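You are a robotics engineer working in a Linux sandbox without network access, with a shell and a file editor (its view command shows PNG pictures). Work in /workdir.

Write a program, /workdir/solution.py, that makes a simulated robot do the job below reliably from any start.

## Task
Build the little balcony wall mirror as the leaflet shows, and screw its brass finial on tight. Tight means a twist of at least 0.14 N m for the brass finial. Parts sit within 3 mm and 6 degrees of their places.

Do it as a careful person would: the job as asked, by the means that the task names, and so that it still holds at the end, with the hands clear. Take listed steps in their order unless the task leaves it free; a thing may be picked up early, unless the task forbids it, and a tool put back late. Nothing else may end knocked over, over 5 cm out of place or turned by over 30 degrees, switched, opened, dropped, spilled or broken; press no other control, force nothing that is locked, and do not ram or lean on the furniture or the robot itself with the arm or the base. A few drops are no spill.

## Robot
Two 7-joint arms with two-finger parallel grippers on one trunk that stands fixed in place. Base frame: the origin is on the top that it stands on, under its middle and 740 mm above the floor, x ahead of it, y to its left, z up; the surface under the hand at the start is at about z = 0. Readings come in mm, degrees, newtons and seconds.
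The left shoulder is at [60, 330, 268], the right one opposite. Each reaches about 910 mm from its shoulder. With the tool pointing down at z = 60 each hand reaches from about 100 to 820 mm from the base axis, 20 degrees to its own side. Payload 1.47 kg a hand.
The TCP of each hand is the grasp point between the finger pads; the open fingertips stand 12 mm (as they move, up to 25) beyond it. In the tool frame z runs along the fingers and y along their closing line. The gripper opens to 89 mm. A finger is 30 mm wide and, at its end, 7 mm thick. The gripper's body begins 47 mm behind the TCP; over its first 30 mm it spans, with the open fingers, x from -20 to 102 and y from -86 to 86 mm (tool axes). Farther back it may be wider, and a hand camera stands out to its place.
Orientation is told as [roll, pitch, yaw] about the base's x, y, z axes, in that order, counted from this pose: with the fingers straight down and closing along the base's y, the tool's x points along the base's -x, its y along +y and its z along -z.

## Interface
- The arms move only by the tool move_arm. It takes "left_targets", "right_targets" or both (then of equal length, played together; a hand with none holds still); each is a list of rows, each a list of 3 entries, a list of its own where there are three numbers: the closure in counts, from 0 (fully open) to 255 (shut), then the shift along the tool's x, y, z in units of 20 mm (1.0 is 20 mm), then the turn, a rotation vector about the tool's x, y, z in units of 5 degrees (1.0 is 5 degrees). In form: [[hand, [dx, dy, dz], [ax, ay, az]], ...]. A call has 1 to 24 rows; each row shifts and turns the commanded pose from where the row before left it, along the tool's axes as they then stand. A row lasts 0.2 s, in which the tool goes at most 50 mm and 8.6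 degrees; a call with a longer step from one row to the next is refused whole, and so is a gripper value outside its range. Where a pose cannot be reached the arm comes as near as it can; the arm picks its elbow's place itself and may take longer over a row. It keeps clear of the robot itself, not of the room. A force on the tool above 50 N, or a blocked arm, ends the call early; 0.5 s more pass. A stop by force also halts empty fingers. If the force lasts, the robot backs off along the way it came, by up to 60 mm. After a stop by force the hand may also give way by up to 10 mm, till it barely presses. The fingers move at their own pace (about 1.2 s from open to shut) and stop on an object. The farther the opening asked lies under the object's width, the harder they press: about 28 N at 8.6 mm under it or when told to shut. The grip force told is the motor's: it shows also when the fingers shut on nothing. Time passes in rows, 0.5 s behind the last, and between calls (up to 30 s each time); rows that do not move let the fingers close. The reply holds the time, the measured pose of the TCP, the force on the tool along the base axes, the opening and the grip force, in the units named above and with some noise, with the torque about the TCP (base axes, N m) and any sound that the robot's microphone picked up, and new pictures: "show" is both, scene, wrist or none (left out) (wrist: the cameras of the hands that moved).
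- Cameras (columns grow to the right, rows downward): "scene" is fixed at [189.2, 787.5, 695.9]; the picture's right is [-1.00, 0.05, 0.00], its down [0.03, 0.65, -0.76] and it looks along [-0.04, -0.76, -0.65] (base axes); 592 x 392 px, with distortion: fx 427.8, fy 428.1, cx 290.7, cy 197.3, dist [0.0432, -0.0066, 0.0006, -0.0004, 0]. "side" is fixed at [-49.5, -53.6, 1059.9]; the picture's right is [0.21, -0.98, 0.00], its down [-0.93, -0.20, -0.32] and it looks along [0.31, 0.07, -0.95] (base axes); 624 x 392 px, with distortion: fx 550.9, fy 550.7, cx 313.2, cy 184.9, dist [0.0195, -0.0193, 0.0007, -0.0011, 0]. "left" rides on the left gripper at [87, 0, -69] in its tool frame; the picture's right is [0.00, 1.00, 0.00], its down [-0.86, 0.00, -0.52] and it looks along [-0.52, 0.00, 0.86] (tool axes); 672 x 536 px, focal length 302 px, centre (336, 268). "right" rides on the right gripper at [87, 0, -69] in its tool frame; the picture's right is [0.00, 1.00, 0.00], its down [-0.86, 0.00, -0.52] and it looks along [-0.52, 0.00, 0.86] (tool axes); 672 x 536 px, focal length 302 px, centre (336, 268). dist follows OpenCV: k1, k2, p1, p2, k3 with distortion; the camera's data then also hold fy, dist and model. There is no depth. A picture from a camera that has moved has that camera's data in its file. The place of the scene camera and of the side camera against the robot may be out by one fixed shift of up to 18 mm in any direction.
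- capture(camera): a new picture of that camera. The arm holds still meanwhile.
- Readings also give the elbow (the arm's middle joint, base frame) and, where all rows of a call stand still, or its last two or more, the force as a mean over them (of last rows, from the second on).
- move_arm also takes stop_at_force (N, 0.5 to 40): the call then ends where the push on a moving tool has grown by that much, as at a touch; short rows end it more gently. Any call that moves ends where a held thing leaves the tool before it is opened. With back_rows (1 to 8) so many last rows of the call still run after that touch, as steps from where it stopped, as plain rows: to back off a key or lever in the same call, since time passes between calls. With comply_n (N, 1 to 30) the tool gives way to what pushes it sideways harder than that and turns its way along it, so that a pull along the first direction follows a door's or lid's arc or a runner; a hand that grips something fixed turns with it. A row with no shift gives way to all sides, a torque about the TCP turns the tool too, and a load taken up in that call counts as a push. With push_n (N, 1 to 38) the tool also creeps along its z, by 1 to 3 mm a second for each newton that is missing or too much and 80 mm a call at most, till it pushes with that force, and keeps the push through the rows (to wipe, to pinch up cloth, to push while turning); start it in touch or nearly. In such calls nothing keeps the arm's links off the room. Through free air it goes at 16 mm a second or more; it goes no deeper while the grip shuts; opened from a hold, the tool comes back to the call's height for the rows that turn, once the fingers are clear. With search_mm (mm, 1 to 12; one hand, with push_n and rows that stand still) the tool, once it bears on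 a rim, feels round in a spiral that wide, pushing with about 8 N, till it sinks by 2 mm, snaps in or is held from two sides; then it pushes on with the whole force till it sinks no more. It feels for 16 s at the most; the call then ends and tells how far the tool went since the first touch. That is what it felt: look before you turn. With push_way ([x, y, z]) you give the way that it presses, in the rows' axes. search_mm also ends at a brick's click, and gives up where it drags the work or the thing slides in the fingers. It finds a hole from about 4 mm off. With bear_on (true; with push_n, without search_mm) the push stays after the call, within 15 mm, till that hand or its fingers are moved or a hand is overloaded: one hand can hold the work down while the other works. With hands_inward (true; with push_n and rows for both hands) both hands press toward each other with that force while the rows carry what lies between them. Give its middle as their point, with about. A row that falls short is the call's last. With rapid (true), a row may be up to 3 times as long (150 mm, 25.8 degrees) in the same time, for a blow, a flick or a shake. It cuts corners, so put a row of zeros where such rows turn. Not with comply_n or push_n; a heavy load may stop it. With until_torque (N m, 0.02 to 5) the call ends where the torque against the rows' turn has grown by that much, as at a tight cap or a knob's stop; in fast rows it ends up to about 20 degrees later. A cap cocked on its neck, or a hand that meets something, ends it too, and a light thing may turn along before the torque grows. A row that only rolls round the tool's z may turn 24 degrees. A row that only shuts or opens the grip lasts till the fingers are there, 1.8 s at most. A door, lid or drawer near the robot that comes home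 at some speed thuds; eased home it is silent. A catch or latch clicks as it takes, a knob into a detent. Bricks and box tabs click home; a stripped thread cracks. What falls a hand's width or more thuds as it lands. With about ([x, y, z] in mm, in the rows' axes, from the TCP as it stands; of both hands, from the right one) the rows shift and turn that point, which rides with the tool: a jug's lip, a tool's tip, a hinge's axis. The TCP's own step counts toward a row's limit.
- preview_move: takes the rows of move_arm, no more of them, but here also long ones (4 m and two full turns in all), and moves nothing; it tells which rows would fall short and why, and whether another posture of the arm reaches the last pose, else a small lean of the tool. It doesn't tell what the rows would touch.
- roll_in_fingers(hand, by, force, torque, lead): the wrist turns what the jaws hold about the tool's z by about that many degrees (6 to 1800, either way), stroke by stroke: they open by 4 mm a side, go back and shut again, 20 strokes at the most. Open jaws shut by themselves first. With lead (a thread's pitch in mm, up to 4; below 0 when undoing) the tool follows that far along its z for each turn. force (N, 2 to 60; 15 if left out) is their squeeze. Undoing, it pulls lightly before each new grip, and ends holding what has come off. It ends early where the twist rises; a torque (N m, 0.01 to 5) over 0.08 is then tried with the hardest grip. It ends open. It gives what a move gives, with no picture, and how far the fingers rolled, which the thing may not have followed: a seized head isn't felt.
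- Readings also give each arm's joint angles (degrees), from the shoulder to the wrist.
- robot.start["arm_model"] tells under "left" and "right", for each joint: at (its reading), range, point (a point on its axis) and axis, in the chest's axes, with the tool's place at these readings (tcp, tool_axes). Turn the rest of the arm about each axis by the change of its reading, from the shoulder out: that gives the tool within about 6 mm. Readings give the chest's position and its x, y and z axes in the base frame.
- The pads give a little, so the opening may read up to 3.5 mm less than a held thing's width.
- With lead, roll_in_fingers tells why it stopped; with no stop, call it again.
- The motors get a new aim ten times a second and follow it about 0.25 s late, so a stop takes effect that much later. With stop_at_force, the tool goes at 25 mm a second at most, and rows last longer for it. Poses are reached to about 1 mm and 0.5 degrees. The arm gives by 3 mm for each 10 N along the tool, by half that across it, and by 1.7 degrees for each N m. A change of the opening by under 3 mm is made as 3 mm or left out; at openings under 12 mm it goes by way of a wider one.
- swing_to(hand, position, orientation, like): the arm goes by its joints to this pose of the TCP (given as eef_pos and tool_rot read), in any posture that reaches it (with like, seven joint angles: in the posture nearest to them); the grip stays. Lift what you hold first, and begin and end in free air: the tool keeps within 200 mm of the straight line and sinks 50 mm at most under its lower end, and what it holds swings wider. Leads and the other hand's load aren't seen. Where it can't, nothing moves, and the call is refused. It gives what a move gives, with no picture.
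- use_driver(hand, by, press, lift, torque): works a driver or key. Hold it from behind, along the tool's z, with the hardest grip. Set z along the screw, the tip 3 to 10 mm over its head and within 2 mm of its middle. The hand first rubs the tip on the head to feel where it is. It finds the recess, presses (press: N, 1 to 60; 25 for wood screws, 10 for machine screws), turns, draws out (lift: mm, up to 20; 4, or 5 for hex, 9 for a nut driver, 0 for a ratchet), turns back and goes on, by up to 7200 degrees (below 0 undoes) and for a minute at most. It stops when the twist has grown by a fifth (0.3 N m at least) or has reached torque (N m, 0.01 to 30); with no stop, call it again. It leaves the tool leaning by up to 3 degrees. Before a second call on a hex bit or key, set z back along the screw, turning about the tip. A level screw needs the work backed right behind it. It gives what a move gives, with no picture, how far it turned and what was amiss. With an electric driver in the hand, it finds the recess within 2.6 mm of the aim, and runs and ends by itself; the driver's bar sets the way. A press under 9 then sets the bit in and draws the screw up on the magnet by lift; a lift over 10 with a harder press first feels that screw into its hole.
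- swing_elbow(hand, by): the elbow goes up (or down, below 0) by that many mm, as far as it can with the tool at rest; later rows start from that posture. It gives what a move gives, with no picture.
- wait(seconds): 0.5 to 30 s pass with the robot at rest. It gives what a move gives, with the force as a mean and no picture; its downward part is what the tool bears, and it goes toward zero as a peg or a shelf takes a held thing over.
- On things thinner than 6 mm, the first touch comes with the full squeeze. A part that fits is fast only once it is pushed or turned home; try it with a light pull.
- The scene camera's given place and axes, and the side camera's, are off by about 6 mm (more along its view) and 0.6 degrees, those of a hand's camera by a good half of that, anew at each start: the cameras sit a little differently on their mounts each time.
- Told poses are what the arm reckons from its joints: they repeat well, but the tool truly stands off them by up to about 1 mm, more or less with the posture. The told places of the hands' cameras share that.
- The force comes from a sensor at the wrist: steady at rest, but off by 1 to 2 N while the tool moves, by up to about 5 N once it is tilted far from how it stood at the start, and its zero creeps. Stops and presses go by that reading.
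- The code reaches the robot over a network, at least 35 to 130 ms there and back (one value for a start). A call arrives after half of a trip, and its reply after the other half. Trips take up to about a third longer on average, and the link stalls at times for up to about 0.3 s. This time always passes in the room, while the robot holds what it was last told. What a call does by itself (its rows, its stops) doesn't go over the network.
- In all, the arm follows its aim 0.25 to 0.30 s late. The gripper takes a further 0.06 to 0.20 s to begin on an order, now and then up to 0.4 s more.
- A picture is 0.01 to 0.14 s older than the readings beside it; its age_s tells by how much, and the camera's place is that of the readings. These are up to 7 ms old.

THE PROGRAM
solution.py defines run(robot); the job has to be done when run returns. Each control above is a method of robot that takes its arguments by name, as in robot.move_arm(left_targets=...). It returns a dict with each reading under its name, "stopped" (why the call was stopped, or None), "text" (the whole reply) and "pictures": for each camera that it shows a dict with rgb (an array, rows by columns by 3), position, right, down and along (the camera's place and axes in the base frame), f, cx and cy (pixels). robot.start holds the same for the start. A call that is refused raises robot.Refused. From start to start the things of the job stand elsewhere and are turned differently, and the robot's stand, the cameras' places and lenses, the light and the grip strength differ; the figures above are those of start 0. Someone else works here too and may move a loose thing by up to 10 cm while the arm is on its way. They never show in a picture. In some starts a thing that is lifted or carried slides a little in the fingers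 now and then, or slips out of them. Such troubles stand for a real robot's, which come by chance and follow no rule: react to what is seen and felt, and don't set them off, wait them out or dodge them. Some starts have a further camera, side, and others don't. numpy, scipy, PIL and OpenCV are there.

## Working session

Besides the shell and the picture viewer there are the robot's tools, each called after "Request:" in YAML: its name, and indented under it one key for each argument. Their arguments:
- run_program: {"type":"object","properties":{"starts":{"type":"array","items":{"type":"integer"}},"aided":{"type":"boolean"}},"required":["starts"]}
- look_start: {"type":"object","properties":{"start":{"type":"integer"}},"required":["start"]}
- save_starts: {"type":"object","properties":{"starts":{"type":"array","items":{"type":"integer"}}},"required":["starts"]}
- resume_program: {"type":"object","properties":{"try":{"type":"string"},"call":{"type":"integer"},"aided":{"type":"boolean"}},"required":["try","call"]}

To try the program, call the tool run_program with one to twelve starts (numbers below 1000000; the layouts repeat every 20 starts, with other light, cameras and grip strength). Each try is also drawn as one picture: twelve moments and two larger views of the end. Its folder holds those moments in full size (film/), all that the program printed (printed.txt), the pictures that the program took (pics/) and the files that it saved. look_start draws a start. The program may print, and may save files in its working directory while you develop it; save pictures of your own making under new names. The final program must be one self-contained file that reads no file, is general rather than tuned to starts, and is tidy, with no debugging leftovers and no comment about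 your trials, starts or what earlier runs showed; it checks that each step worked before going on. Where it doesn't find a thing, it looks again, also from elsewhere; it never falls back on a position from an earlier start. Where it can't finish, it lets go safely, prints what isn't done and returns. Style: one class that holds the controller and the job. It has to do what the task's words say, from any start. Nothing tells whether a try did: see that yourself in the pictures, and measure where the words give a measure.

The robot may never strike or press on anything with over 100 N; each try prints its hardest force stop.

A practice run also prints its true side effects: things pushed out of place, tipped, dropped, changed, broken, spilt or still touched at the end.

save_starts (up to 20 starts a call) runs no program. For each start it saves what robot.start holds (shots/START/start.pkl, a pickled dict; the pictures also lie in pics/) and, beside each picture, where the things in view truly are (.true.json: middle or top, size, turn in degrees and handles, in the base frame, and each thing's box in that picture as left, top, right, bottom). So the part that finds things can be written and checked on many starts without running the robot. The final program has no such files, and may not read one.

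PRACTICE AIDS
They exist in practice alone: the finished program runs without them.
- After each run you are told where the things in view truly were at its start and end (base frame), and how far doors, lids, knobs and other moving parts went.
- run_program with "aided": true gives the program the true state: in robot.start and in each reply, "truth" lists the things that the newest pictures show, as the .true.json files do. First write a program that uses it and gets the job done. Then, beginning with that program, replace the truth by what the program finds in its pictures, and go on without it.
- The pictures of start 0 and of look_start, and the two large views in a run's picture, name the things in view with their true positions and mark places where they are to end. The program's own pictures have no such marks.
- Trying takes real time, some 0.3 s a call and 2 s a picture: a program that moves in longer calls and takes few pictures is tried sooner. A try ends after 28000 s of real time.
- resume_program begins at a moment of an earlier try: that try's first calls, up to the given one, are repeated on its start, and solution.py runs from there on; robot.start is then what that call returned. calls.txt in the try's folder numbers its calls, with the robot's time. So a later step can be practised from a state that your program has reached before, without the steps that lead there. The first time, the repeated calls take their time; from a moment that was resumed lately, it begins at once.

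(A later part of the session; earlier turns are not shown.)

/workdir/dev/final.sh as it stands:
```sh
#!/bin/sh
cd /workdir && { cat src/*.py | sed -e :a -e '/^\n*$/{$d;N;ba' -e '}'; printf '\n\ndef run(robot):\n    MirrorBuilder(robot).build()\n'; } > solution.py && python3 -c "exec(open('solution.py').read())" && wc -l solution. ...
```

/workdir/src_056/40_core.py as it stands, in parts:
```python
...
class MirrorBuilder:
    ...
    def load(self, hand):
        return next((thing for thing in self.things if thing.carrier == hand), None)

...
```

```bash
cd /workdir && dev/final.sh; awk 'length>120{print FILENAME": "FNR": "length}' solution.py; cp solution.py dev/final_058.py; rm -rf src_058; cp -r src src_058; diff dev/final_056.py solution.py; grep -n "open(\|truth\|pickle" solution.py | head
```

```text
2066 solution.py
1597c1597,1600
<         """Looks once more; gives the thing and the tool's pose for it, or None if the plan no longer holds."""
---
>         """Looks once more; gives the thing and the tool's pose for it, or None if the plan no longer holds.
> 
>         The finial's two ways of lying look alike, so a plan for the one holds for the other.
>         """
1604c1607
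<             if max(apart(tool, plan.tool)) > 10:
---
>             if max(apart(tool, plan.tool)) > (25 if kind == "finial" else 10):
```

Request:
run_program:
  starts: [110,132,133,134,135,136,137,138,139,142,149,150]

```text
start 110: the program ran to its end; ended at 854 s after 757 calls; force stops 0; side effects: none; picture: runs/058_start110/film.png
truly, at the start (base frame, mm): mirror wall sill middle [251.0, 0.0, 88.0], turned 121.0 degrees; short railing middle [282.0, 384.0, 24.0], turned -79.0 degrees; short railing middle [300.0, 290.0, 24.0], turned -79.0 degrees; long railing middle [350.0, 348.0, 24.0], turned -79.0 degrees; turned pillar middle [231.0, 366.0, 66.0], turned -79.0 degrees; turned pillar middle [247.0, 287.0, 66.0], turned -79.0 degrees; red canopy middle [349.0, -250.0, 16.0], turned -90.0 degrees; white dome middle [254.0, -205.0, 19.0], turned -90.0 degrees; brass finial middle [171.0, -197.0, 10.0], turned -111.0 degrees; balcony mirror leaflet middle [563.0, -248.0, 133.0], turned -84.0 degrees; railing tray middle [296.0, 338.0, 8.0], turned -79.0 degrees; canopy tray middle [310.0, -250.0, 7.0], turned -90.0 degrees
truly, at the end (base frame, mm): mirror wall sill middle [233.0, 1.0, 88.0], turned 116.0 degrees; short railing middle [208.0, 63.0, 30.0], turned -153.0 degrees; short railing middle [267.0, -56.0, 30.0], turned -154.0 degrees; long railing middle [259.0, 14.0, 30.0], turned -64.0 degrees; turned pillar middle [259.0, -37.0, 68.0], turned -134.0 degrees; turned pillar middle [219.0, 46.0, 68.0], turned -64.0 degrees; red canopy middle [229.0, 0.0, 129.0], turned 117.0 degrees; white dome middle [223.0, -3.0, 154.0], turned 72.0 degrees; brass finial middle [223.0, -3.0, 183.0], turned 123.0 degrees
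The mirror is built and its finial is tight.

start 132: the program ran to its end; ended at 848 s after 721 calls; force stops 0; side effects: none; picture: runs/058_start132/film.png
truly, at the start (base frame, mm): mirror wall sill middle [249.0, 175.0, 88.0], turned 37.0 degrees; short railing middle [261.0, 455.0, 24.0], turned -98.0 degrees; short railing middle [247.0, 361.0, 24.0], turned -98.0 degrees; long railing middle [313.0, 399.0, 24.0], turned -98.0 degrees; turned pillar middle [207.0, 455.0, 66.0], turned -98.0 degrees; turned pillar middle [195.0, 376.0, 66.0], turned -98.0 degrees; red canopy middle [283.0, -98.0, 16.0], turned 87.0 degrees; white dome middle [42.0, -166.0, 14.0], turned 2.0 degrees; brass finial middle [203.0, -95.0, 15.0], turned -132.0 degrees; balcony mirror leaflet middle [517.0, -166.0, 133.0], turned -100.0 degrees; canopy tray middle [266.0, -117.0, 7.0], turned -92.0 degrees
truly, at the end (base frame, mm): mirror wall sill middle [251.0, 173.0, 88.0], turned 35.0 degrees; short railing middle [201.0, 131.0, 30.0], turned 125.0 degrees; short railing middle [308.0, 207.0, 30.0], turned 126.0 degrees; long railing middle [269.0, 150.0, 30.0], turned -145.0 degrees; turned pillar middle [218.0, 141.0, 68.0], turned 155.0 degrees; turned pillar middle [293.0, 194.0, 68.0], turned 139.0 degrees; red canopy middle [249.0, 176.0, 129.0], turned 35.0 degrees; white dome middle [245.0, 183.0, 154.0], turned 155.0 degrees; brass finial middle [245.0, 182.0, 183.0], turned 119.0 degrees
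The mirror is built and its finial is tight.

start 133: the program ran to its end; ended at 1203 s after 1053 calls; force stops 0; side effects: none; picture: runs/058_start133/film.png
truly, at the start (base frame, mm): mirror wall sill middle [313.0, 100.0, 88.0], turned 93.0 degrees; short railing middle [259.0, 397.0, 24.0], turned -69.0 degrees; short railing middle [293.0, 308.0, 24.0], turned -69.0 degrees; long railing middle [332.0, 374.0, 24.0], turned -69.0 degrees; turned pillar middle [212.0, 371.0, 66.0], turned -69.0 degrees; turned pillar middle [240.0, 296.0, 66.0], turned -69.0 degrees; red canopy middle [329.0, -201.0, 16.0], turned -88.0 degrees; white dome middle [233.0, -158.0, 19.0], turned -88.0 degrees; brass finial middle [130.0, -155.0, 10.0], turned -165.0 degrees; balcony mirror leaflet middle [540.0, -247.0, 133.0], turned -90.0 degrees; railing tray middle [280.0, 354.0, 8.0], turned -69.0 degrees; canopy tray middle [290.0, -202.0, 7.0], turned -88.0 degrees
truly, at the end (base frame, mm): mirror wall sill middle [312.0, 100.0, 88.0], turned 92.0 degrees; short railing middle [201.0, 87.0, 3.0], turned -144.0 degrees; short railing middle [316.0, 166.0, 30.0], turned -179.0 degrees; long railing middle [341.0, 101.0, 30.0], turned -89.0 degrees; turned pillar middle [320.0, 54.0, 68.0], turned -122.0 degrees; turned pillar middle [318.0, 147.0, 68.0], turned -80.0 degrees; red canopy middle [309.0, 100.0, 129.0], turned 91.0 degrees; white dome middle [301.0, 100.0, 154.0], turned 67.0 degrees; brass finial middle [301.0, 100.0, 183.0], turned 40.0 degrees
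Setback: the left hand is stopped on its way.
Setback: the long railing does not go into its seat.
Setback: the sill is not where it seems to be.
Setback: the sill is not where it seems to be.
Setback: the sill is not where it seems to be.
The mirror is built and its finial is tight.

start 134: the program ran to its end; ended at 866 s after 762 calls; force stops 0; side effects: none; picture: runs/058_start134/film.png
truly, at the start (base frame, mm): mirror wall sill middle [264.0, 148.0, 88.0], turned 177.0 degrees; short railing middle [293.0, 470.0, 24.0], turned -76.0 degrees; short railing middle [315.0, 377.0, 24.0], turned -76.0 degrees; long railing middle [362.0, 437.0, 24.0], turned -76.0 degrees; turned pillar middle [243.0, 449.0, 66.0], turned -76.0 degrees; turned pillar middle [262.0, 372.0, 66.0], turned -76.0 degrees; red canopy middle [349.0, -150.0, 16.0], turned -90.0 degrees; white dome middle [183.0, -199.0, 14.0], turned 40.0 degrees; brass finial middle [118.0, -157.0, 10.0], turned -84.0 degrees; balcony mirror leaflet middle [573.0, -202.0, 133.0], turned -78.0 degrees; canopy tray middle [310.0, -150.0, 7.0], turned -90.0 degrees
truly, at the end (base frame, mm): mirror wall sill middle [261.0, 151.0, 88.0], turned 174.0 degrees; short railing middle [196.0, 163.0, 30.0], turned -97.0 degrees; short railing middle [327.0, 149.0, 30.0], turned -97.0 degrees; long railing middle [264.0, 180.0, 30.0], turned 174.0 degrees; turned pillar middle [308.0, 153.0, 68.0], turned 127.0 degrees; turned pillar middle [216.0, 163.0, 68.0], turned -155.0 degrees; red canopy middle [260.0, 147.0, 129.0], turned 174.0 degrees; white dome middle [260.0, 140.0, 154.0], turned 53.0 degrees; brass finial middle [260.0, 140.0, 183.0], turned 170.0 degrees
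Setback: the short railing does not go into its slot.
The mirror is built and its finial is tight.

start 135: the program ran to its end; ended at 898 s after 740 calls; force stops 0; side effects: none; picture: runs/058_start135/film.png
truly, at the start (base frame, mm): mirror wall sill middle [351.0, 3.0, 88.0], turned 81.0 degrees; short railing middle [262.0, 346.0, 24.0], turned -80.0 degrees; short railing middle [279.0, 251.0, 24.0], turned -80.0 degrees; long railing middle [330.0, 309.0, 24.0], turned -80.0 degrees; turned pillar middle [212.0, 329.0, 66.0], turned -80.0 degrees; turned pillar middle [226.0, 250.0, 66.0], turned -80.0 degrees; red canopy middle [344.0, -282.0, 16.0], turned -89.0 degrees; white dome middle [240.0, -220.0, 19.0], turned 110.0 degrees; brass finial middle [136.0, -210.0, 10.0], turned 33.0 degrees; balcony mirror leaflet middle [539.0, -270.0, 133.0], turned -86.0 degrees; railing tray middle [276.0, 299.0, 8.0], turned -80.0 degrees; canopy tray middle [305.0, -283.0, 7.0], turned -89.0 degrees
truly, at the end (base frame, mm): mirror wall sill middle [352.0, 5.0, 88.0], turned 80.0 degrees; short railing middle [345.0, -61.0, 30.0], turned 170.0 degrees; short railing middle [368.0, 69.0, 30.0], turned 170.0 degrees; long railing middle [380.0, 0.0, 30.0], turned 80.0 degrees; turned pillar middle [366.0, 49.0, 68.0], turned -79.0 degrees; turned pillar middle [350.0, -41.0, 68.0], turned -165.0 degrees; red canopy middle [348.0, 6.0, 129.0], turned 80.0 degrees; white dome middle [341.0, 7.0, 154.0], turned -45.0 degrees; brass finial middle [341.0, 7.0, 183.0], turned 17.0 degrees
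Setback: the left hand falls short.
The mirror is built and its finial is tight.

start 136: the program ran to its end; ended at 894 s after 759 calls; force stops 0; side effects: none; picture: runs/058_start136/film.png
truly, at the start (base frame, mm): mirror wall sill middle [242.0, -163.0, 88.0], turned -52.0 degrees; short railing middle [286.0, 144.0, 24.0], turned -97.0 degrees; short railing middle [275.0, 48.0, 24.0], turned -97.0 degrees; long railing middle [340.0, 89.0, 24.0], turned -97.0 degrees; turned pillar middle [232.0, 142.0, 66.0], turned -97.0 degrees; turned pillar middle [223.0, 63.0, 66.0], turned -97.0 degrees; red canopy middle [344.0, -412.0, 16.0], turned -89.0 degrees; white dome middle [90.0, -458.0, 14.0], turned 5.0 degrees; brass finial middle [225.0, -402.0, 15.0], turned -74.0 degrees; balcony mirror leaflet middle [576.0, -456.0, 133.0], turned -99.0 degrees; canopy tray middle [305.0, -413.0, 7.0], turned -89.0 degrees; railing tray middle [285.0, 96.0, 8.0], turned -97.0 degrees
truly, at the end (base frame, mm): mirror wall sill middle [247.0, -165.0, 88.0], turned -55.0 degrees; short railing middle [280.0, -222.0, 30.0], turned 35.0 degrees; short railing middle [205.0, -114.0, 30.0], turned 35.0 degrees; long railing middle [223.0, -181.0, 30.0], turned 125.0 degrees; turned pillar middle [267.0, -207.0, 68.0], turned -39.0 degrees; turned pillar middle [215.0, -132.0, 68.0], turned -96.0 degrees; red canopy middle [250.0, -163.0, 129.0], turned -55.0 degrees; white dome middle [256.0, -159.0, 154.0], turned 168.0 degrees; brass finial middle [256.0, -159.0, 183.0], turned -78.0 degrees; balcony mirror leaflet middle [576.0, -456.0, 133.0], turned -99.0 degrees
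Setback: the left hand falls short.
The mirror is built and its finial is tight.

start 137: the program ran to its end; ended at 816 s after 723 calls; force stops 0; side effects: none; picture: runs/058_start137/film.png
truly, at the start (base frame, mm): mirror wall sill middle [264.0, -62.0, 88.0], turned 73.0 degrees; short railing middle [305.0, 238.0, 24.0], turned -114.0 degrees; short railing middle [267.0, 150.0, 24.0], turned -114.0 degrees; long railing middle [341.0, 170.0, 24.0], turned -114.0 degrees; turned pillar middle [253.0, 252.0, 66.0], turned -114.0 degrees; turned pillar middle [221.0, 179.0, 66.0], turned -114.0 degrees; red canopy middle [329.0, -329.0, 16.0], turned -80.0 degrees; white dome middle [216.0, -291.0, 19.0], turned 154.0 degrees; brass finial middle [213.0, -360.0, 15.0], turned 154.0 degrees; balcony mirror leaflet middle [558.0, -313.0, 133.0], turned -91.0 degrees; canopy tray middle [291.0, -336.0, 7.0], turned -80.0 degrees; railing tray middle [290.0, 192.0, 8.0], turned -114.0 degrees
truly, at the end (base frame, mm): mirror wall sill middle [267.0, -66.0, 88.0], turned 72.0 degrees; short railing middle [252.0, -130.0, 30.0], turned 162.0 degrees; short railing middle [292.0, -5.0, 30.0], turned 163.0 degrees; long railing middle [295.0, -75.0, 30.0], turned 72.0 degrees; turned pillar middle [287.0, -24.0, 68.0], turned 108.0 degrees; turned pillar middle [260.0, -112.0, 68.0], turned 64.0 degrees; red canopy middle [263.0, -65.0, 129.0], turned 73.0 degrees; white dome middle [256.0, -63.0, 154.0], turned 147.0 degrees; brass finial middle [256.0, -63.0, 183.0], turned -54.0 degrees
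The mirror is built and its finial is tight.

start 138: the program ran to its end; ended at 828 s after 712 calls; force stops 0; side effects: none; picture: runs/058_start138/film.png
truly, at the start (base frame, mm): mirror wall sill middle [321.0, -28.0, 88.0], turned 107.0 degrees; short railing middle [317.0, 323.0, 24.0], turned -115.0 degrees; short railing middle [276.0, 236.0, 24.0], turned -115.0 degrees; long railing middle [351.0, 254.0, 24.0], turned -115.0 degrees; turned pillar middle [266.0, 338.0, 66.0], turned -115.0 degrees; turned pillar middle [231.0, 266.0, 66.0], turned -115.0 degrees; red canopy middle [344.0, -322.0, 16.0], turned -87.0 degrees; white dome middle [247.0, -342.0, 19.0], turned -99.0 degrees; brass finial middle [143.0, -246.0, 10.0], turned -43.0 degrees; railing tray middle [301.0, 277.0, 8.0], turned -115.0 degrees; balcony mirror leaflet middle [593.0, -268.0, 133.0], turned -91.0 degrees; canopy tray middle [305.0, -324.0, 7.0], turned -87.0 degrees
truly, at the end (base frame, mm): mirror wall sill middle [322.0, -35.0, 88.0], turned 108.0 degrees; short railing middle [307.0, 29.0, 30.0], turned -162.0 degrees; short railing middle [347.0, -97.0, 30.0], turned -162.0 degrees; long railing middle [350.0, -26.0, 30.0], turned -72.0 degrees; turned pillar middle [315.0, 11.0, 68.0], turned 103.0 degrees; turned pillar middle [343.0, -77.0, 68.0], turned -160.0 degrees; red canopy middle [318.0, -37.0, 129.0], turned 108.0 degrees; white dome middle [311.0, -39.0, 154.0], turned -129.0 degrees; brass finial middle [312.0, -39.0, 183.0], turned 170.0 degrees
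The mirror is built and its finial is tight.

start 139: the program ran to its end; ended at 944 s after 807 calls; force stops 0; side effects: none; picture: runs/058_start139/film.png
truly, at the start (base frame, mm): mirror wall sill middle [259.0, -15.0, 88.0], turned 107.0 degrees; short railing middle [318.0, 351.0, 24.0], turned -101.0 degrees; short railing middle [300.0, 257.0, 24.0], turned -101.0 degrees; long railing middle [368.0, 292.0, 24.0], turned -101.0 degrees; turned pillar middle [265.0, 353.0, 66.0], turned -101.0 degrees; turned pillar middle [249.0, 275.0, 66.0], turned -101.0 degrees; red canopy middle [322.0, -270.0, 16.0], turned -88.0 degrees; white dome middle [216.0, -244.0, 19.0], turned 178.0 degrees; brass finial middle [96.0, -204.0, 10.0], turned -60.0 degrees; balcony mirror leaflet middle [554.0, -220.0, 133.0], turned -104.0 degrees; canopy tray middle [283.0, -271.0, 7.0], turned -88.0 degrees; railing tray middle [314.0, 303.0, 8.0], turned -101.0 degrees
truly, at the end (base frame, mm): mirror wall sill middle [261.0, -19.0, 88.0], turned 106.0 degrees; short railing middle [248.0, 46.0, 30.0], turned -164.0 degrees; short railing middle [285.0, -81.0, 30.0], turned -164.0 degrees; long railing middle [289.0, -11.0, 30.0], turned 106.0 degrees; turned pillar middle [281.0, -61.0, 68.0], turned 53.0 degrees; turned pillar middle [255.0, 27.0, 68.0], turned 137.0 degrees; red canopy middle [258.0, -20.0, 129.0], turned 106.0 degrees; white dome middle [251.0, -22.0, 154.0], turned -173.0 degrees; brass finial middle [251.0, -22.0, 183.0], turned -94.0 degrees
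Setback: the left hand falls short.
Setback: the finial is not where it seems to be.
The mirror is built and its finial is tight.

start 142: the program ran to its end; ended at 810 s after 721 calls; force stops 0; side effects: none; picture: runs/058_start142/film.png
truly, at the start (base frame, mm): mirror wall sill middle [255.0, 89.0, 88.0], turned 79.0 degrees; short railing middle [251.0, 412.0, 24.0], turned -101.0 degrees; short railing middle [233.0, 318.0, 24.0], turned -101.0 degrees; long railing middle [300.0, 353.0, 24.0], turned -101.0 degrees; turned pillar middle [197.0, 414.0, 66.0], turned -101.0 degrees; turned pillar middle [182.0, 335.0, 66.0], turned -101.0 degrees; red canopy middle [304.0, -222.0, 16.0], turned -91.0 degrees; white dome middle [39.0, -208.0, 14.0], turned 51.0 degrees; brass finial middle [122.0, -161.0, 10.0], turned -119.0 degrees; balcony mirror leaflet middle [492.0, -254.0, 133.0], turned -94.0 degrees
truly, at the end (base frame, mm): mirror wall sill middle [249.0, 93.0, 88.0], turned 76.0 degrees; short railing middle [239.0, 27.0, 30.0], turned 167.0 degrees; short railing middle [270.0, 155.0, 30.0], turned 166.0 degrees; long railing middle [277.0, 86.0, 30.0], turned 77.0 degrees; turned pillar middle [245.0, 46.0, 68.0], turned 123.0 degrees; turned pillar middle [267.0, 136.0, 68.0], turned -70.0 degrees; red canopy middle [245.0, 93.0, 129.0], turned 76.0 degrees; white dome middle [238.0, 96.0, 154.0], turned -37.0 degrees; brass finial middle [239.0, 95.0, 183.0], turned 156.0 degrees
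The mirror is built and its finial is tight.

start 149: the program ran to its end; ended at 1019 s after 869 calls; force stops 0; side effects: none; picture: runs/058_start149/film.png
truly, at the start (base frame, mm): mirror wall sill middle [258.0, 0.0, 88.0], turned 12.0 degrees; short railing middle [288.0, 469.0, 24.0], turned -80.0 degrees; short railing middle [304.0, 374.0, 24.0], turned -80.0 degrees; long railing middle [355.0, 432.0, 24.0], turned -80.0 degrees; turned pillar middle [237.0, 452.0, 66.0], turned -80.0 degrees; turned pillar middle [250.0, 373.0, 66.0], turned -80.0 degrees; red canopy middle [339.0, -192.0, 16.0], turned -90.0 degrees; white dome middle [228.0, -118.0, 19.0], turned 12.0 degrees; brass finial middle [154.0, -189.0, 10.0], turned 140.0 degrees; balcony mirror leaflet middle [570.0, -166.0, 133.0], turned -102.0 degrees; canopy tray middle [300.0, -192.0, 7.0], turned -90.0 degrees; railing tray middle [301.0, 422.0, 8.0], turned -80.0 degrees
truly, at the end (base frame, mm): mirror wall sill middle [260.0, -6.0, 88.0], turned 12.0 degrees; short railing middle [325.0, 3.0, 30.0], turned 102.0 degrees; short railing middle [196.0, -24.0, 30.0], turned 102.0 degrees; long railing middle [266.0, -34.0, 30.0], turned -168.0 degrees; turned pillar middle [216.0, -22.0, 68.0], turned -44.0 degrees; turned pillar middle [306.0, -3.0, 68.0], turned -127.0 degrees; red canopy middle [259.0, -1.0, 129.0], turned 12.0 degrees; white dome middle [257.0, 5.0, 154.0], turned 72.0 degrees; brass finial middle [258.0, 5.0, 183.0], turned -164.0 degrees
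Setback: the left hand is stopped on its way.
The mirror is built and its finial is tight.

start 150: the program ran to its end; ended at 1047 s after 893 calls; force stops 0; side effects: none; picture: runs/058_start150/film.png
truly, at the start (base frame, mm): mirror wall sill middle [251.0, 0.0, 88.0], turned 121.0 degrees; short railing middle [282.0, 384.0, 24.0], turned -79.0 degrees; short railing middle [300.0, 290.0, 24.0], turned -79.0 degrees; long railing middle [350.0, 348.0, 24.0], turned -79.0 degrees; turned pillar middle [231.0, 366.0, 66.0], turned -79.0 degrees; turned pillar middle [247.0, 287.0, 66.0], turned -79.0 degrees; red canopy middle [349.0, -250.0, 16.0], turned -90.0 degrees; white dome middle [254.0, -205.0, 19.0], turned -90.0 degrees; brass finial middle [171.0, -197.0, 10.0], turned -111.0 degrees; balcony mirror leaflet middle [563.0, -248.0, 133.0], turned -84.0 degrees; railing tray middle [296.0, 338.0, 8.0], turned -79.0 degrees; canopy tray middle [310.0, -250.0, 7.0], turned -90.0 degrees
truly, at the end (base frame, mm): mirror wall sill middle [255.0, -2.0, 88.0], turned 121.0 degrees; short railing middle [293.0, -57.0, 30.0], turned -149.0 degrees; short railing middle [225.0, 57.0, 30.0], turned -150.0 degrees; long railing middle [280.0, 13.0, 30.0], turned -59.0 degrees; turned pillar middle [284.0, -38.0, 68.0], turned -101.0 degrees; turned pillar middle [237.0, 41.0, 68.0], turned -31.0 degrees; red canopy middle [252.0, -5.0, 129.0], turned 121.0 degrees; white dome middle [245.0, -8.0, 154.0], turned -53.0 degrees; brass finial middle [245.0, -8.0, 183.0], turned -5.0 degrees
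Setback: the short railing does not go into its slot.
Setback: the long railing lies in the fingers in no known way.
Setback: the left hand is stopped on its way.
Setback: the finial lies in the fingers in no known way.
The mirror is built and its finial is tight.
```

```bash
cd /workdir && python3 - <<'E'
import glob,json,cv2,numpy as np
fs=sorted((f for f in glob.glob('/workdir/runs/058_start133/pics/*.png') if not f.split('/')[-1].startswith('000')),key=lambda f:int(f.split('/')[-1].split('_')[0]))
print(' '.join('%s:%d,%d,%d'%(f.split('/')[-1][:5],*json.load(open(f[:-4]+'.json'))['position']) for f in fs[:80]))
ims=[]
for f in fs[16:46]:
    im=cv2.imread(f); cv2.putText(im,f.split('/')[-1],(5,35),0,1.3,(0,0,255),3); ims.append(cv2.resize(im,None,fx=0.47,fy=0.47,interpolation=cv2.INTER_AREA))
cv2.imwrite('/workdir/pics/m133.png',np.vstack([np.hstack(ims[i:i+6]) for i in range(0,30,6)]))
E
```

```text
005_r:172,-221,469 009_r:432,-201,453 014_r:224,-266,400 020_r:311,81,374 023_r:449,84,387 026_r:297,90,355 030_r:217,219,386 033_r:282,94,376 041_l:432,198,454 045_l:309,116,381 048_l:436,158,394 051_l:300,109,361 055_l:263,-42,396 059_l:285,89,382 068_l:220,508,208 071_l:216,507,135 080_l:216,507,157 090_l:440,36,263 099_l:246,426,199 102_l:247,427,126 111_l:246,427,149 118_l:444,170,171 122_l:445,172,114 131_l:450,173,88 135_l:450,172,174 144_l:376,251,210 147_l:377,249,135 155_l:377,250,159 163_l:348,-31,214 166_l:350,-30,150 188_l:349,-33,128 239_l:348,-31,109 278_l:348,-31,109 279_l:348,-31,109 288_r:348,-79,393 297_l:349,-35,208 300_l:173,218,470 305_l:351,-35,207 309_l:350,-33,146 313_l:174,217,470 318_l:350,-34,207 321_l:350,-36,143 326_l:173,218,470 331_l:350,-37,204 334_l:352,-46,128 338_l:173,217,470 344_l:351,-46,189 347_l:352,-46,125 354_r:348,-79,392 359_l:436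,198,400 371_l:105,-131,149 378_l:115,-114,217 381_l:115,-114,144 388_l:115,-112,171 393_l:173,218,470 398_l:350,-30,227 401_l:351,-29,167 405_l:173,218,470 410_l:350,-29,228 413_l:351,-30,167 418_l:173,218,470 423_l:350,-30,228 426_l:350,-31,166 430_l:173,218,471 435_l:351,-31,227 439_l:350,-32,166 443_l:173,219,470 448_l:351,-31,226 451_l:350,-31,167 459_r:349,-78,392 465_l:173,218,470 470_l:349,-37,221 473_l:350,-38,160 478_l:173,218,471 483_l:351,-38,220 486_l:350,-38,160 490_l:173,217,470 495_l:351,-37,221 498_l:350,-39,159 502_l:173,218,470
```

View /workdir/pics/m133.png

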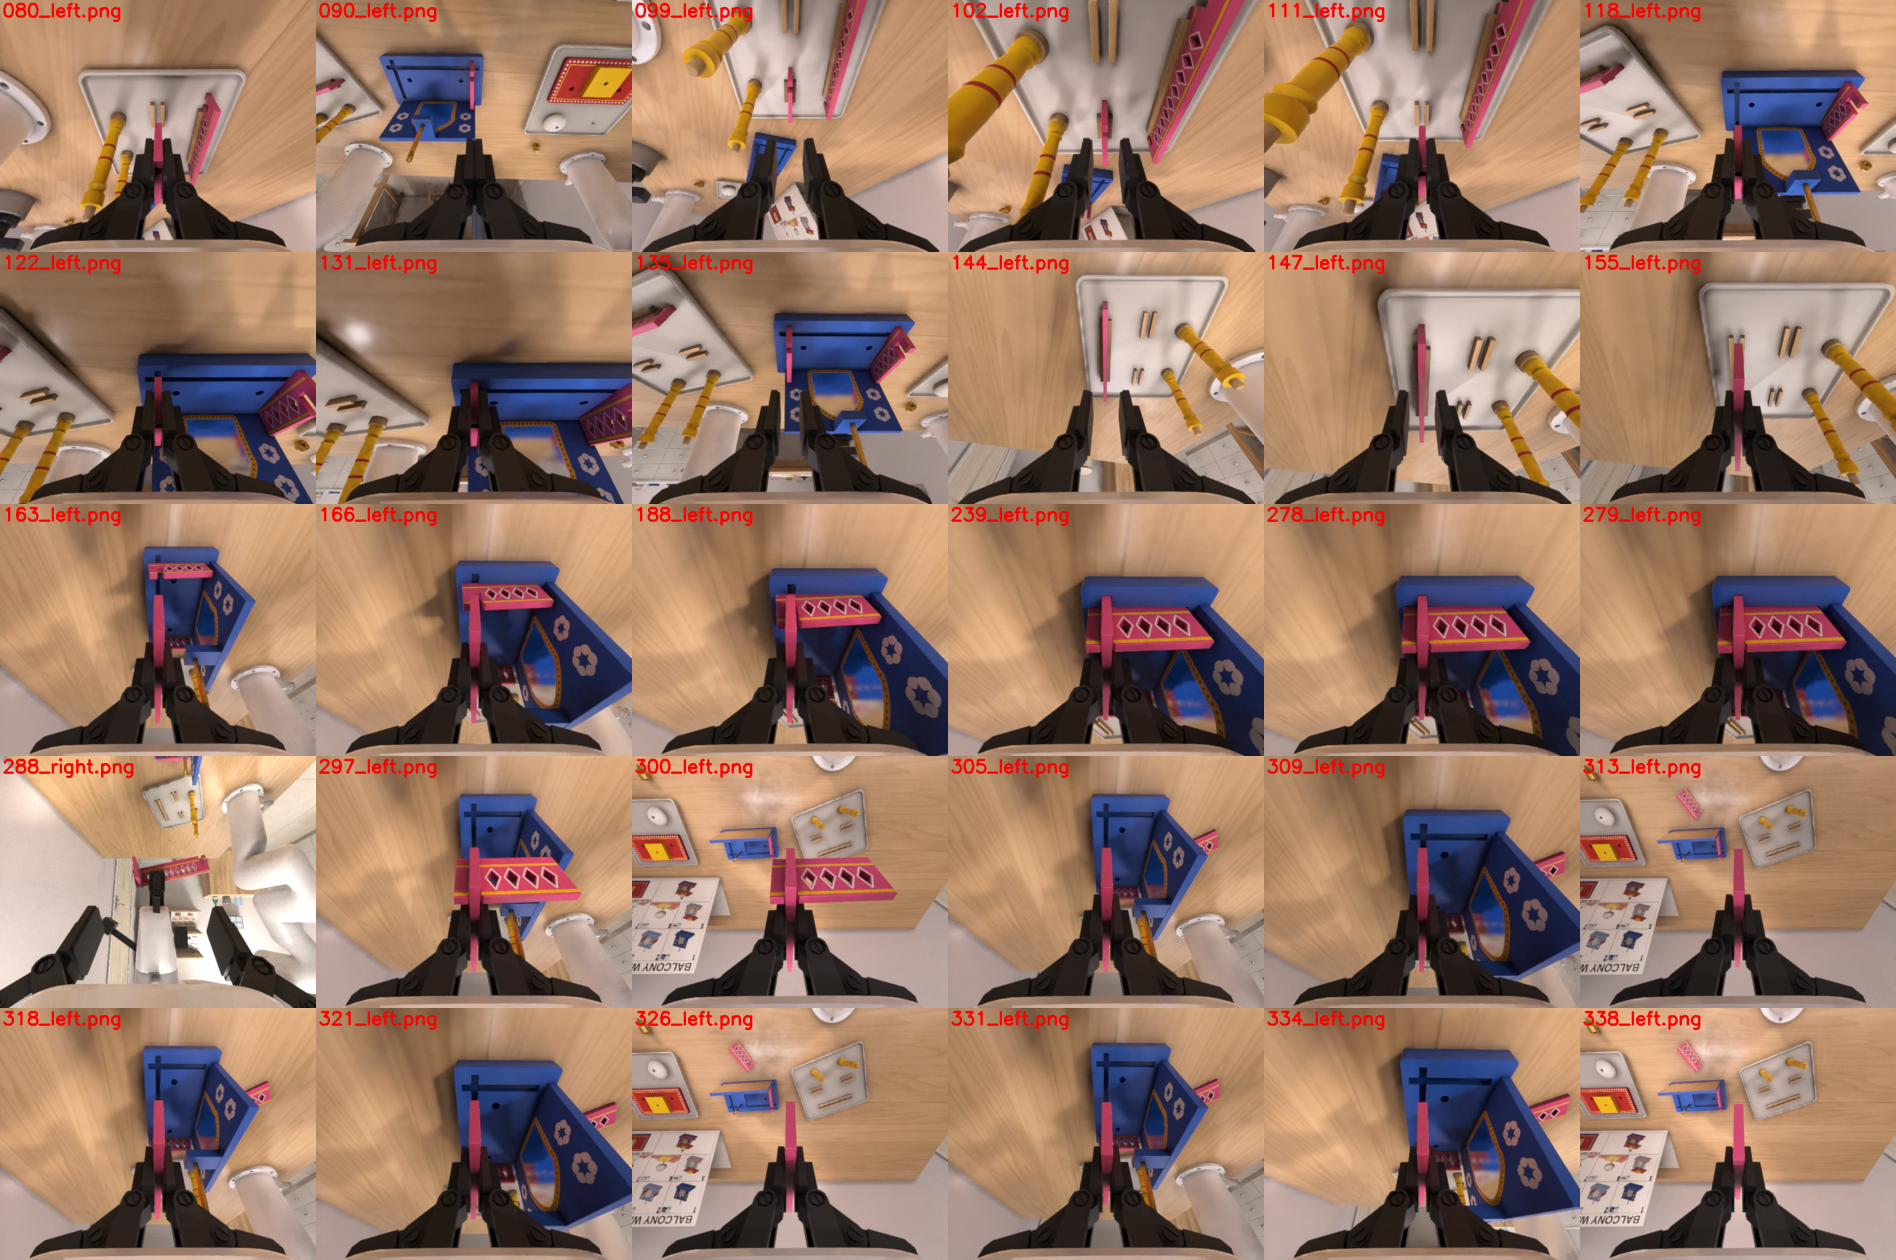

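```bash
cd /workdir && cmp solution.py runs/058_start150/solution.py && echo same; python3 - <<'E'
import glob,json,cv2,numpy as np
for s,rng in ((149,None),(150,None)):
    fs=sorted((f for f in glob.glob('/workdir/runs/058_start%d/pics/*.png'%s) if not f.split('/')[-1].startswith('000')),key=lambda f:int(f.split('/')[-1].split('_')[0]))
    fs=fs[14:-10]; ims=[]
    for f in fs:
        im=cv2.imread(f); cv2.putText(im,f.split('/')[-1][:5],(5,50),0,1.8,(0,0,255),4); ims.append(cv2.resize(im,None,fx=0.25,fy=0.25,interpolation=cv2.INTER_AREA))
    while len(ims)%11: ims.append(ims[0]*0)
    cv2.imwrite('/workdir/pics/m%d.png'%s,np.vstack([np.hstack(ims[i:i+11]) for i in range(0,len(ims),11)]))
E
```

```text
same
```

View /workdir/pics/m149.png

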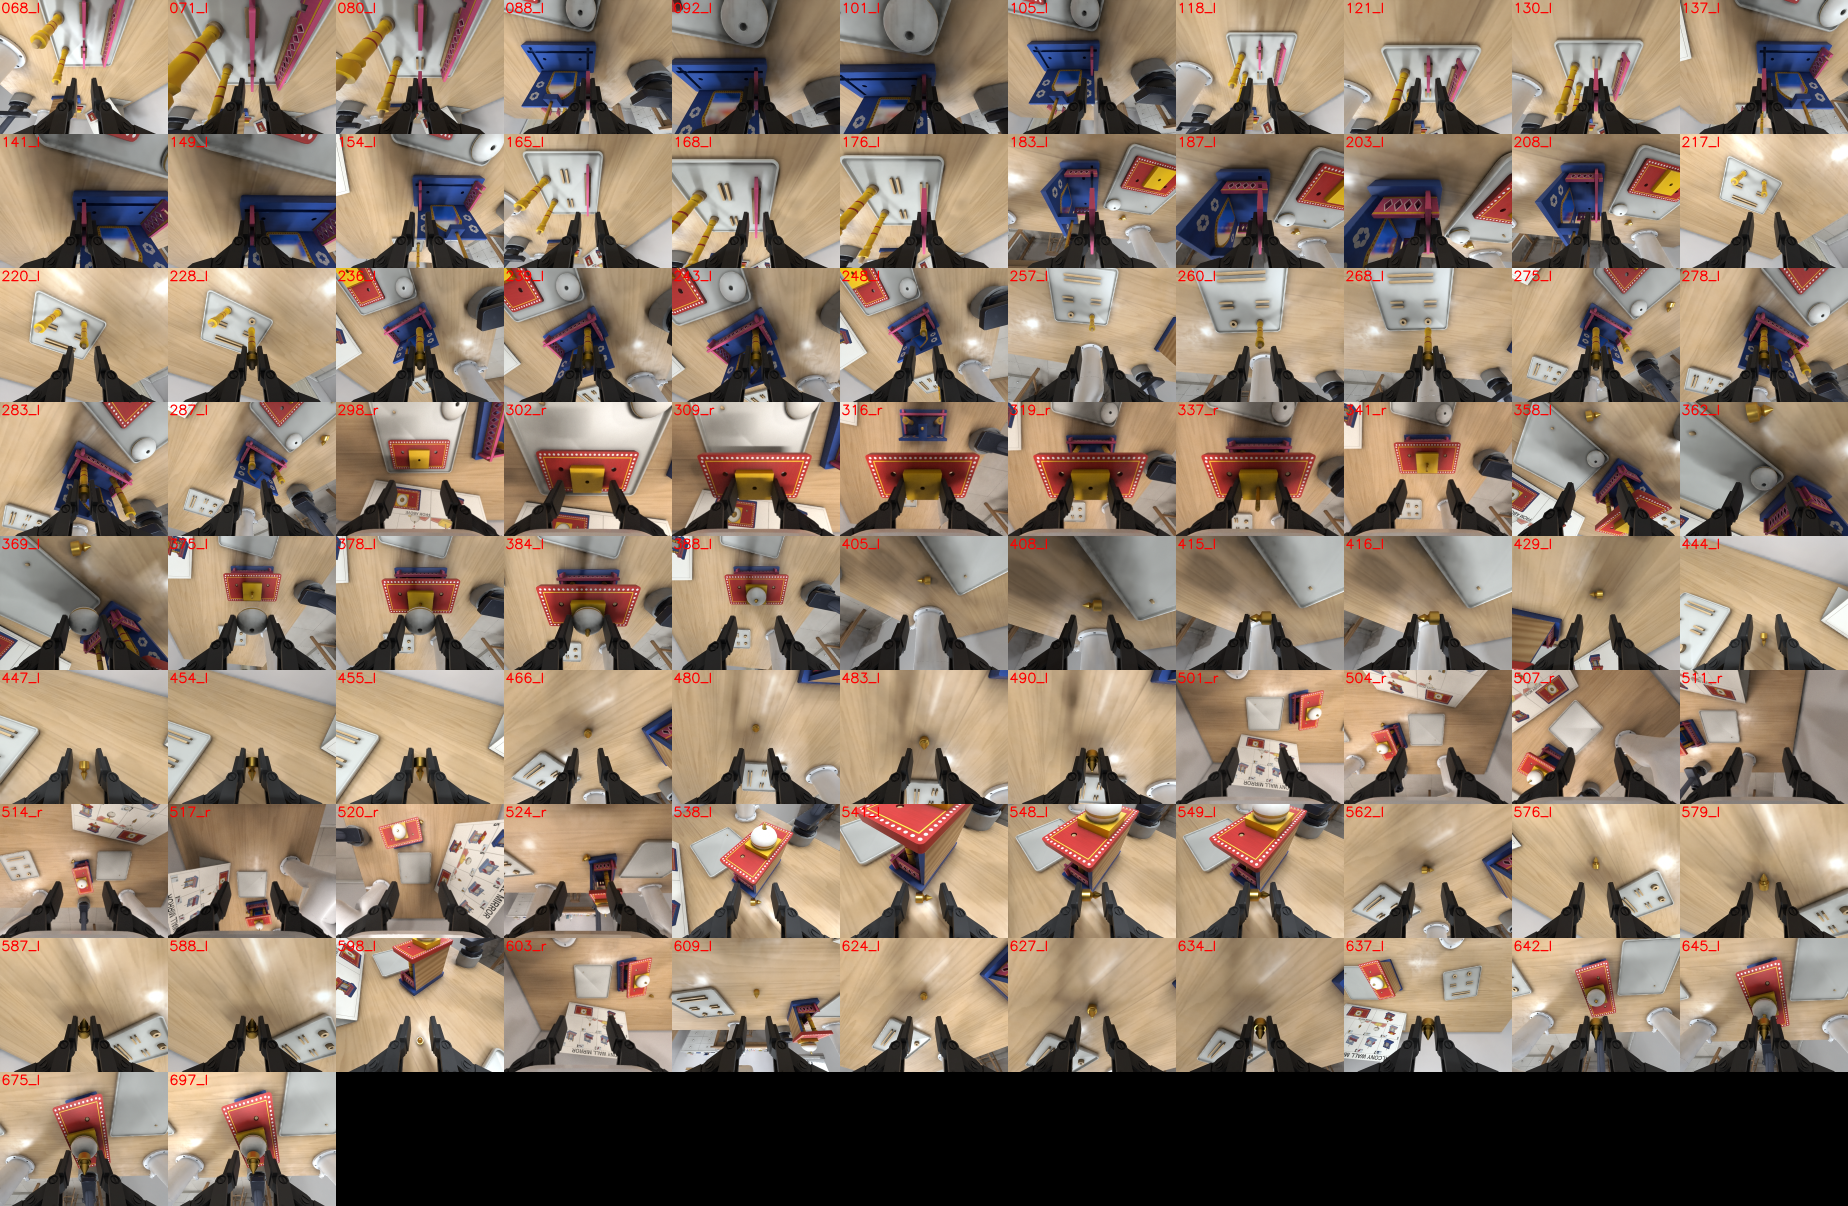

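View /workdir/pics/m150.png

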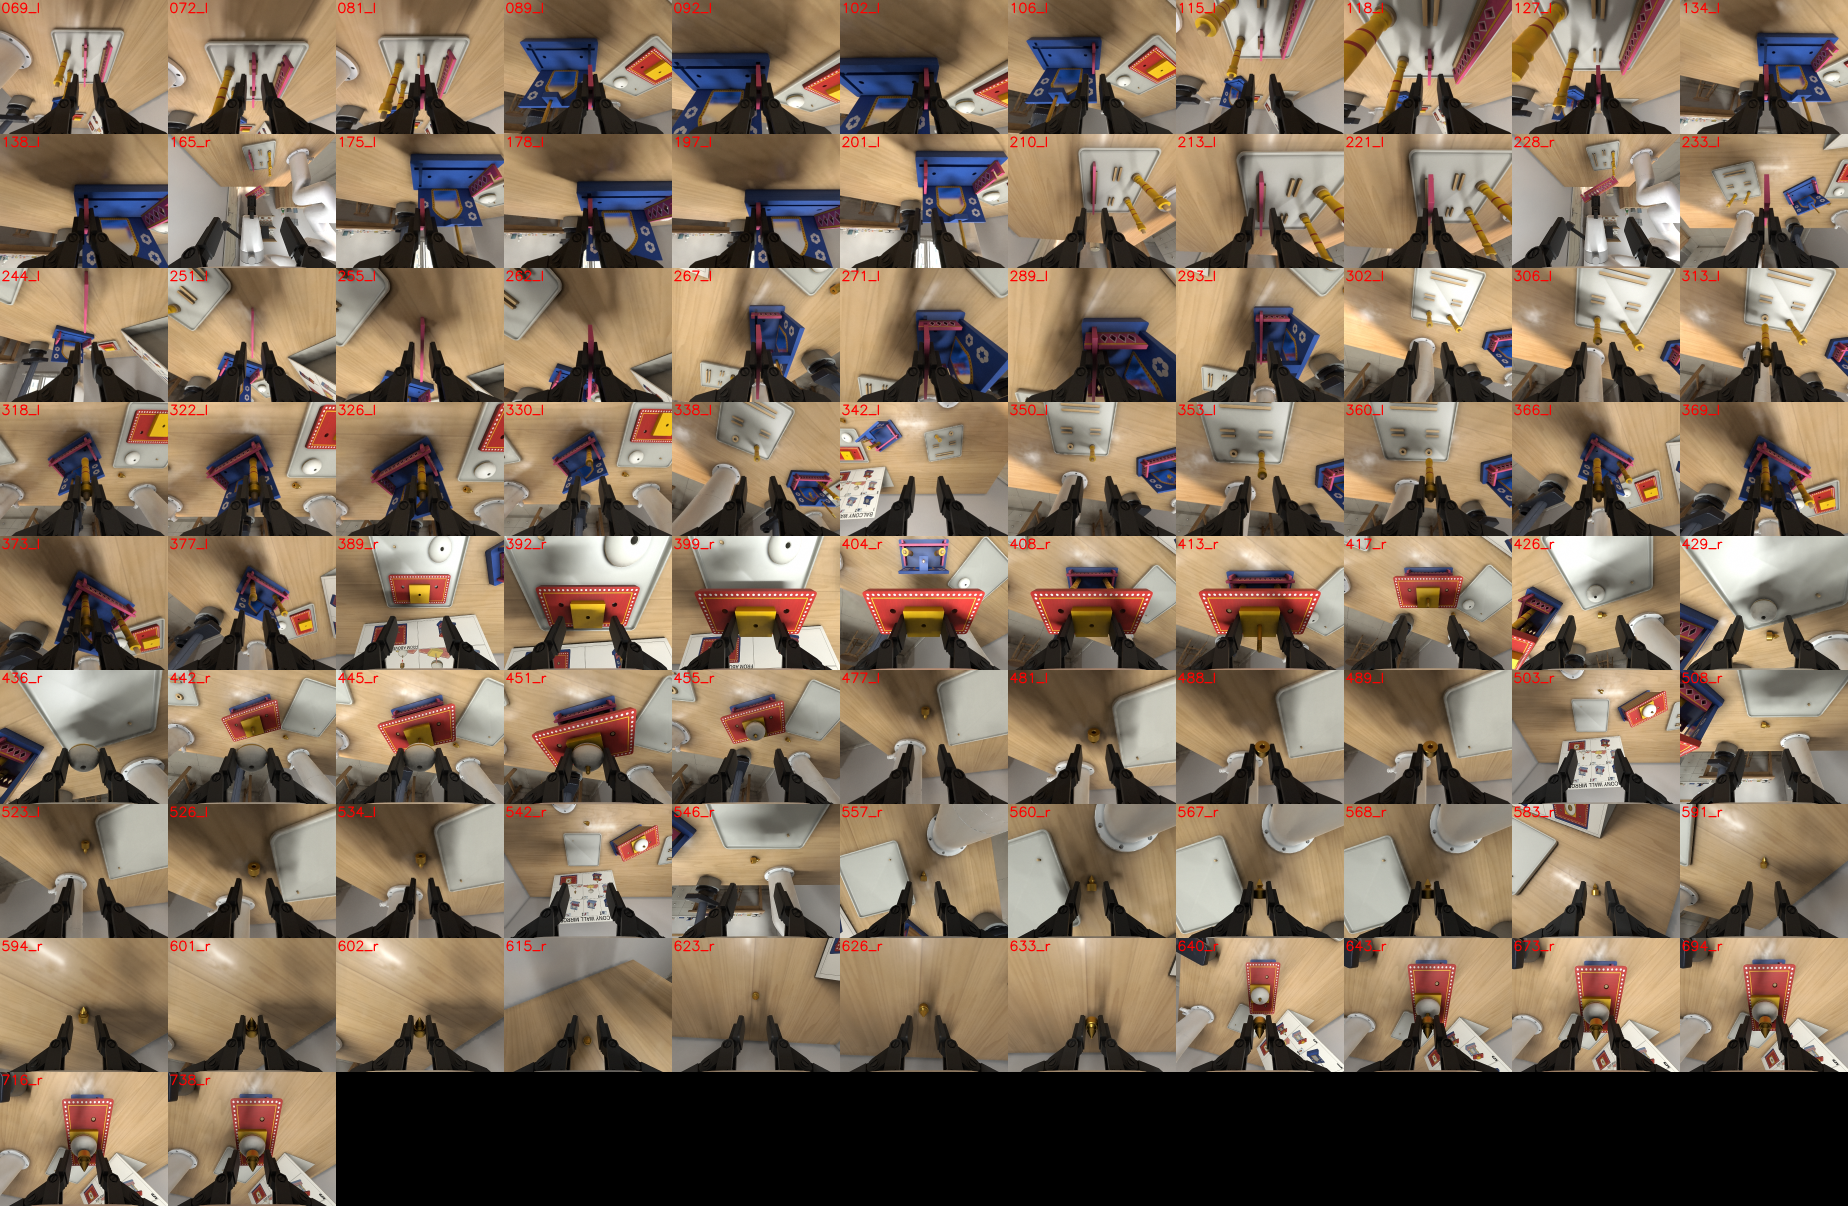

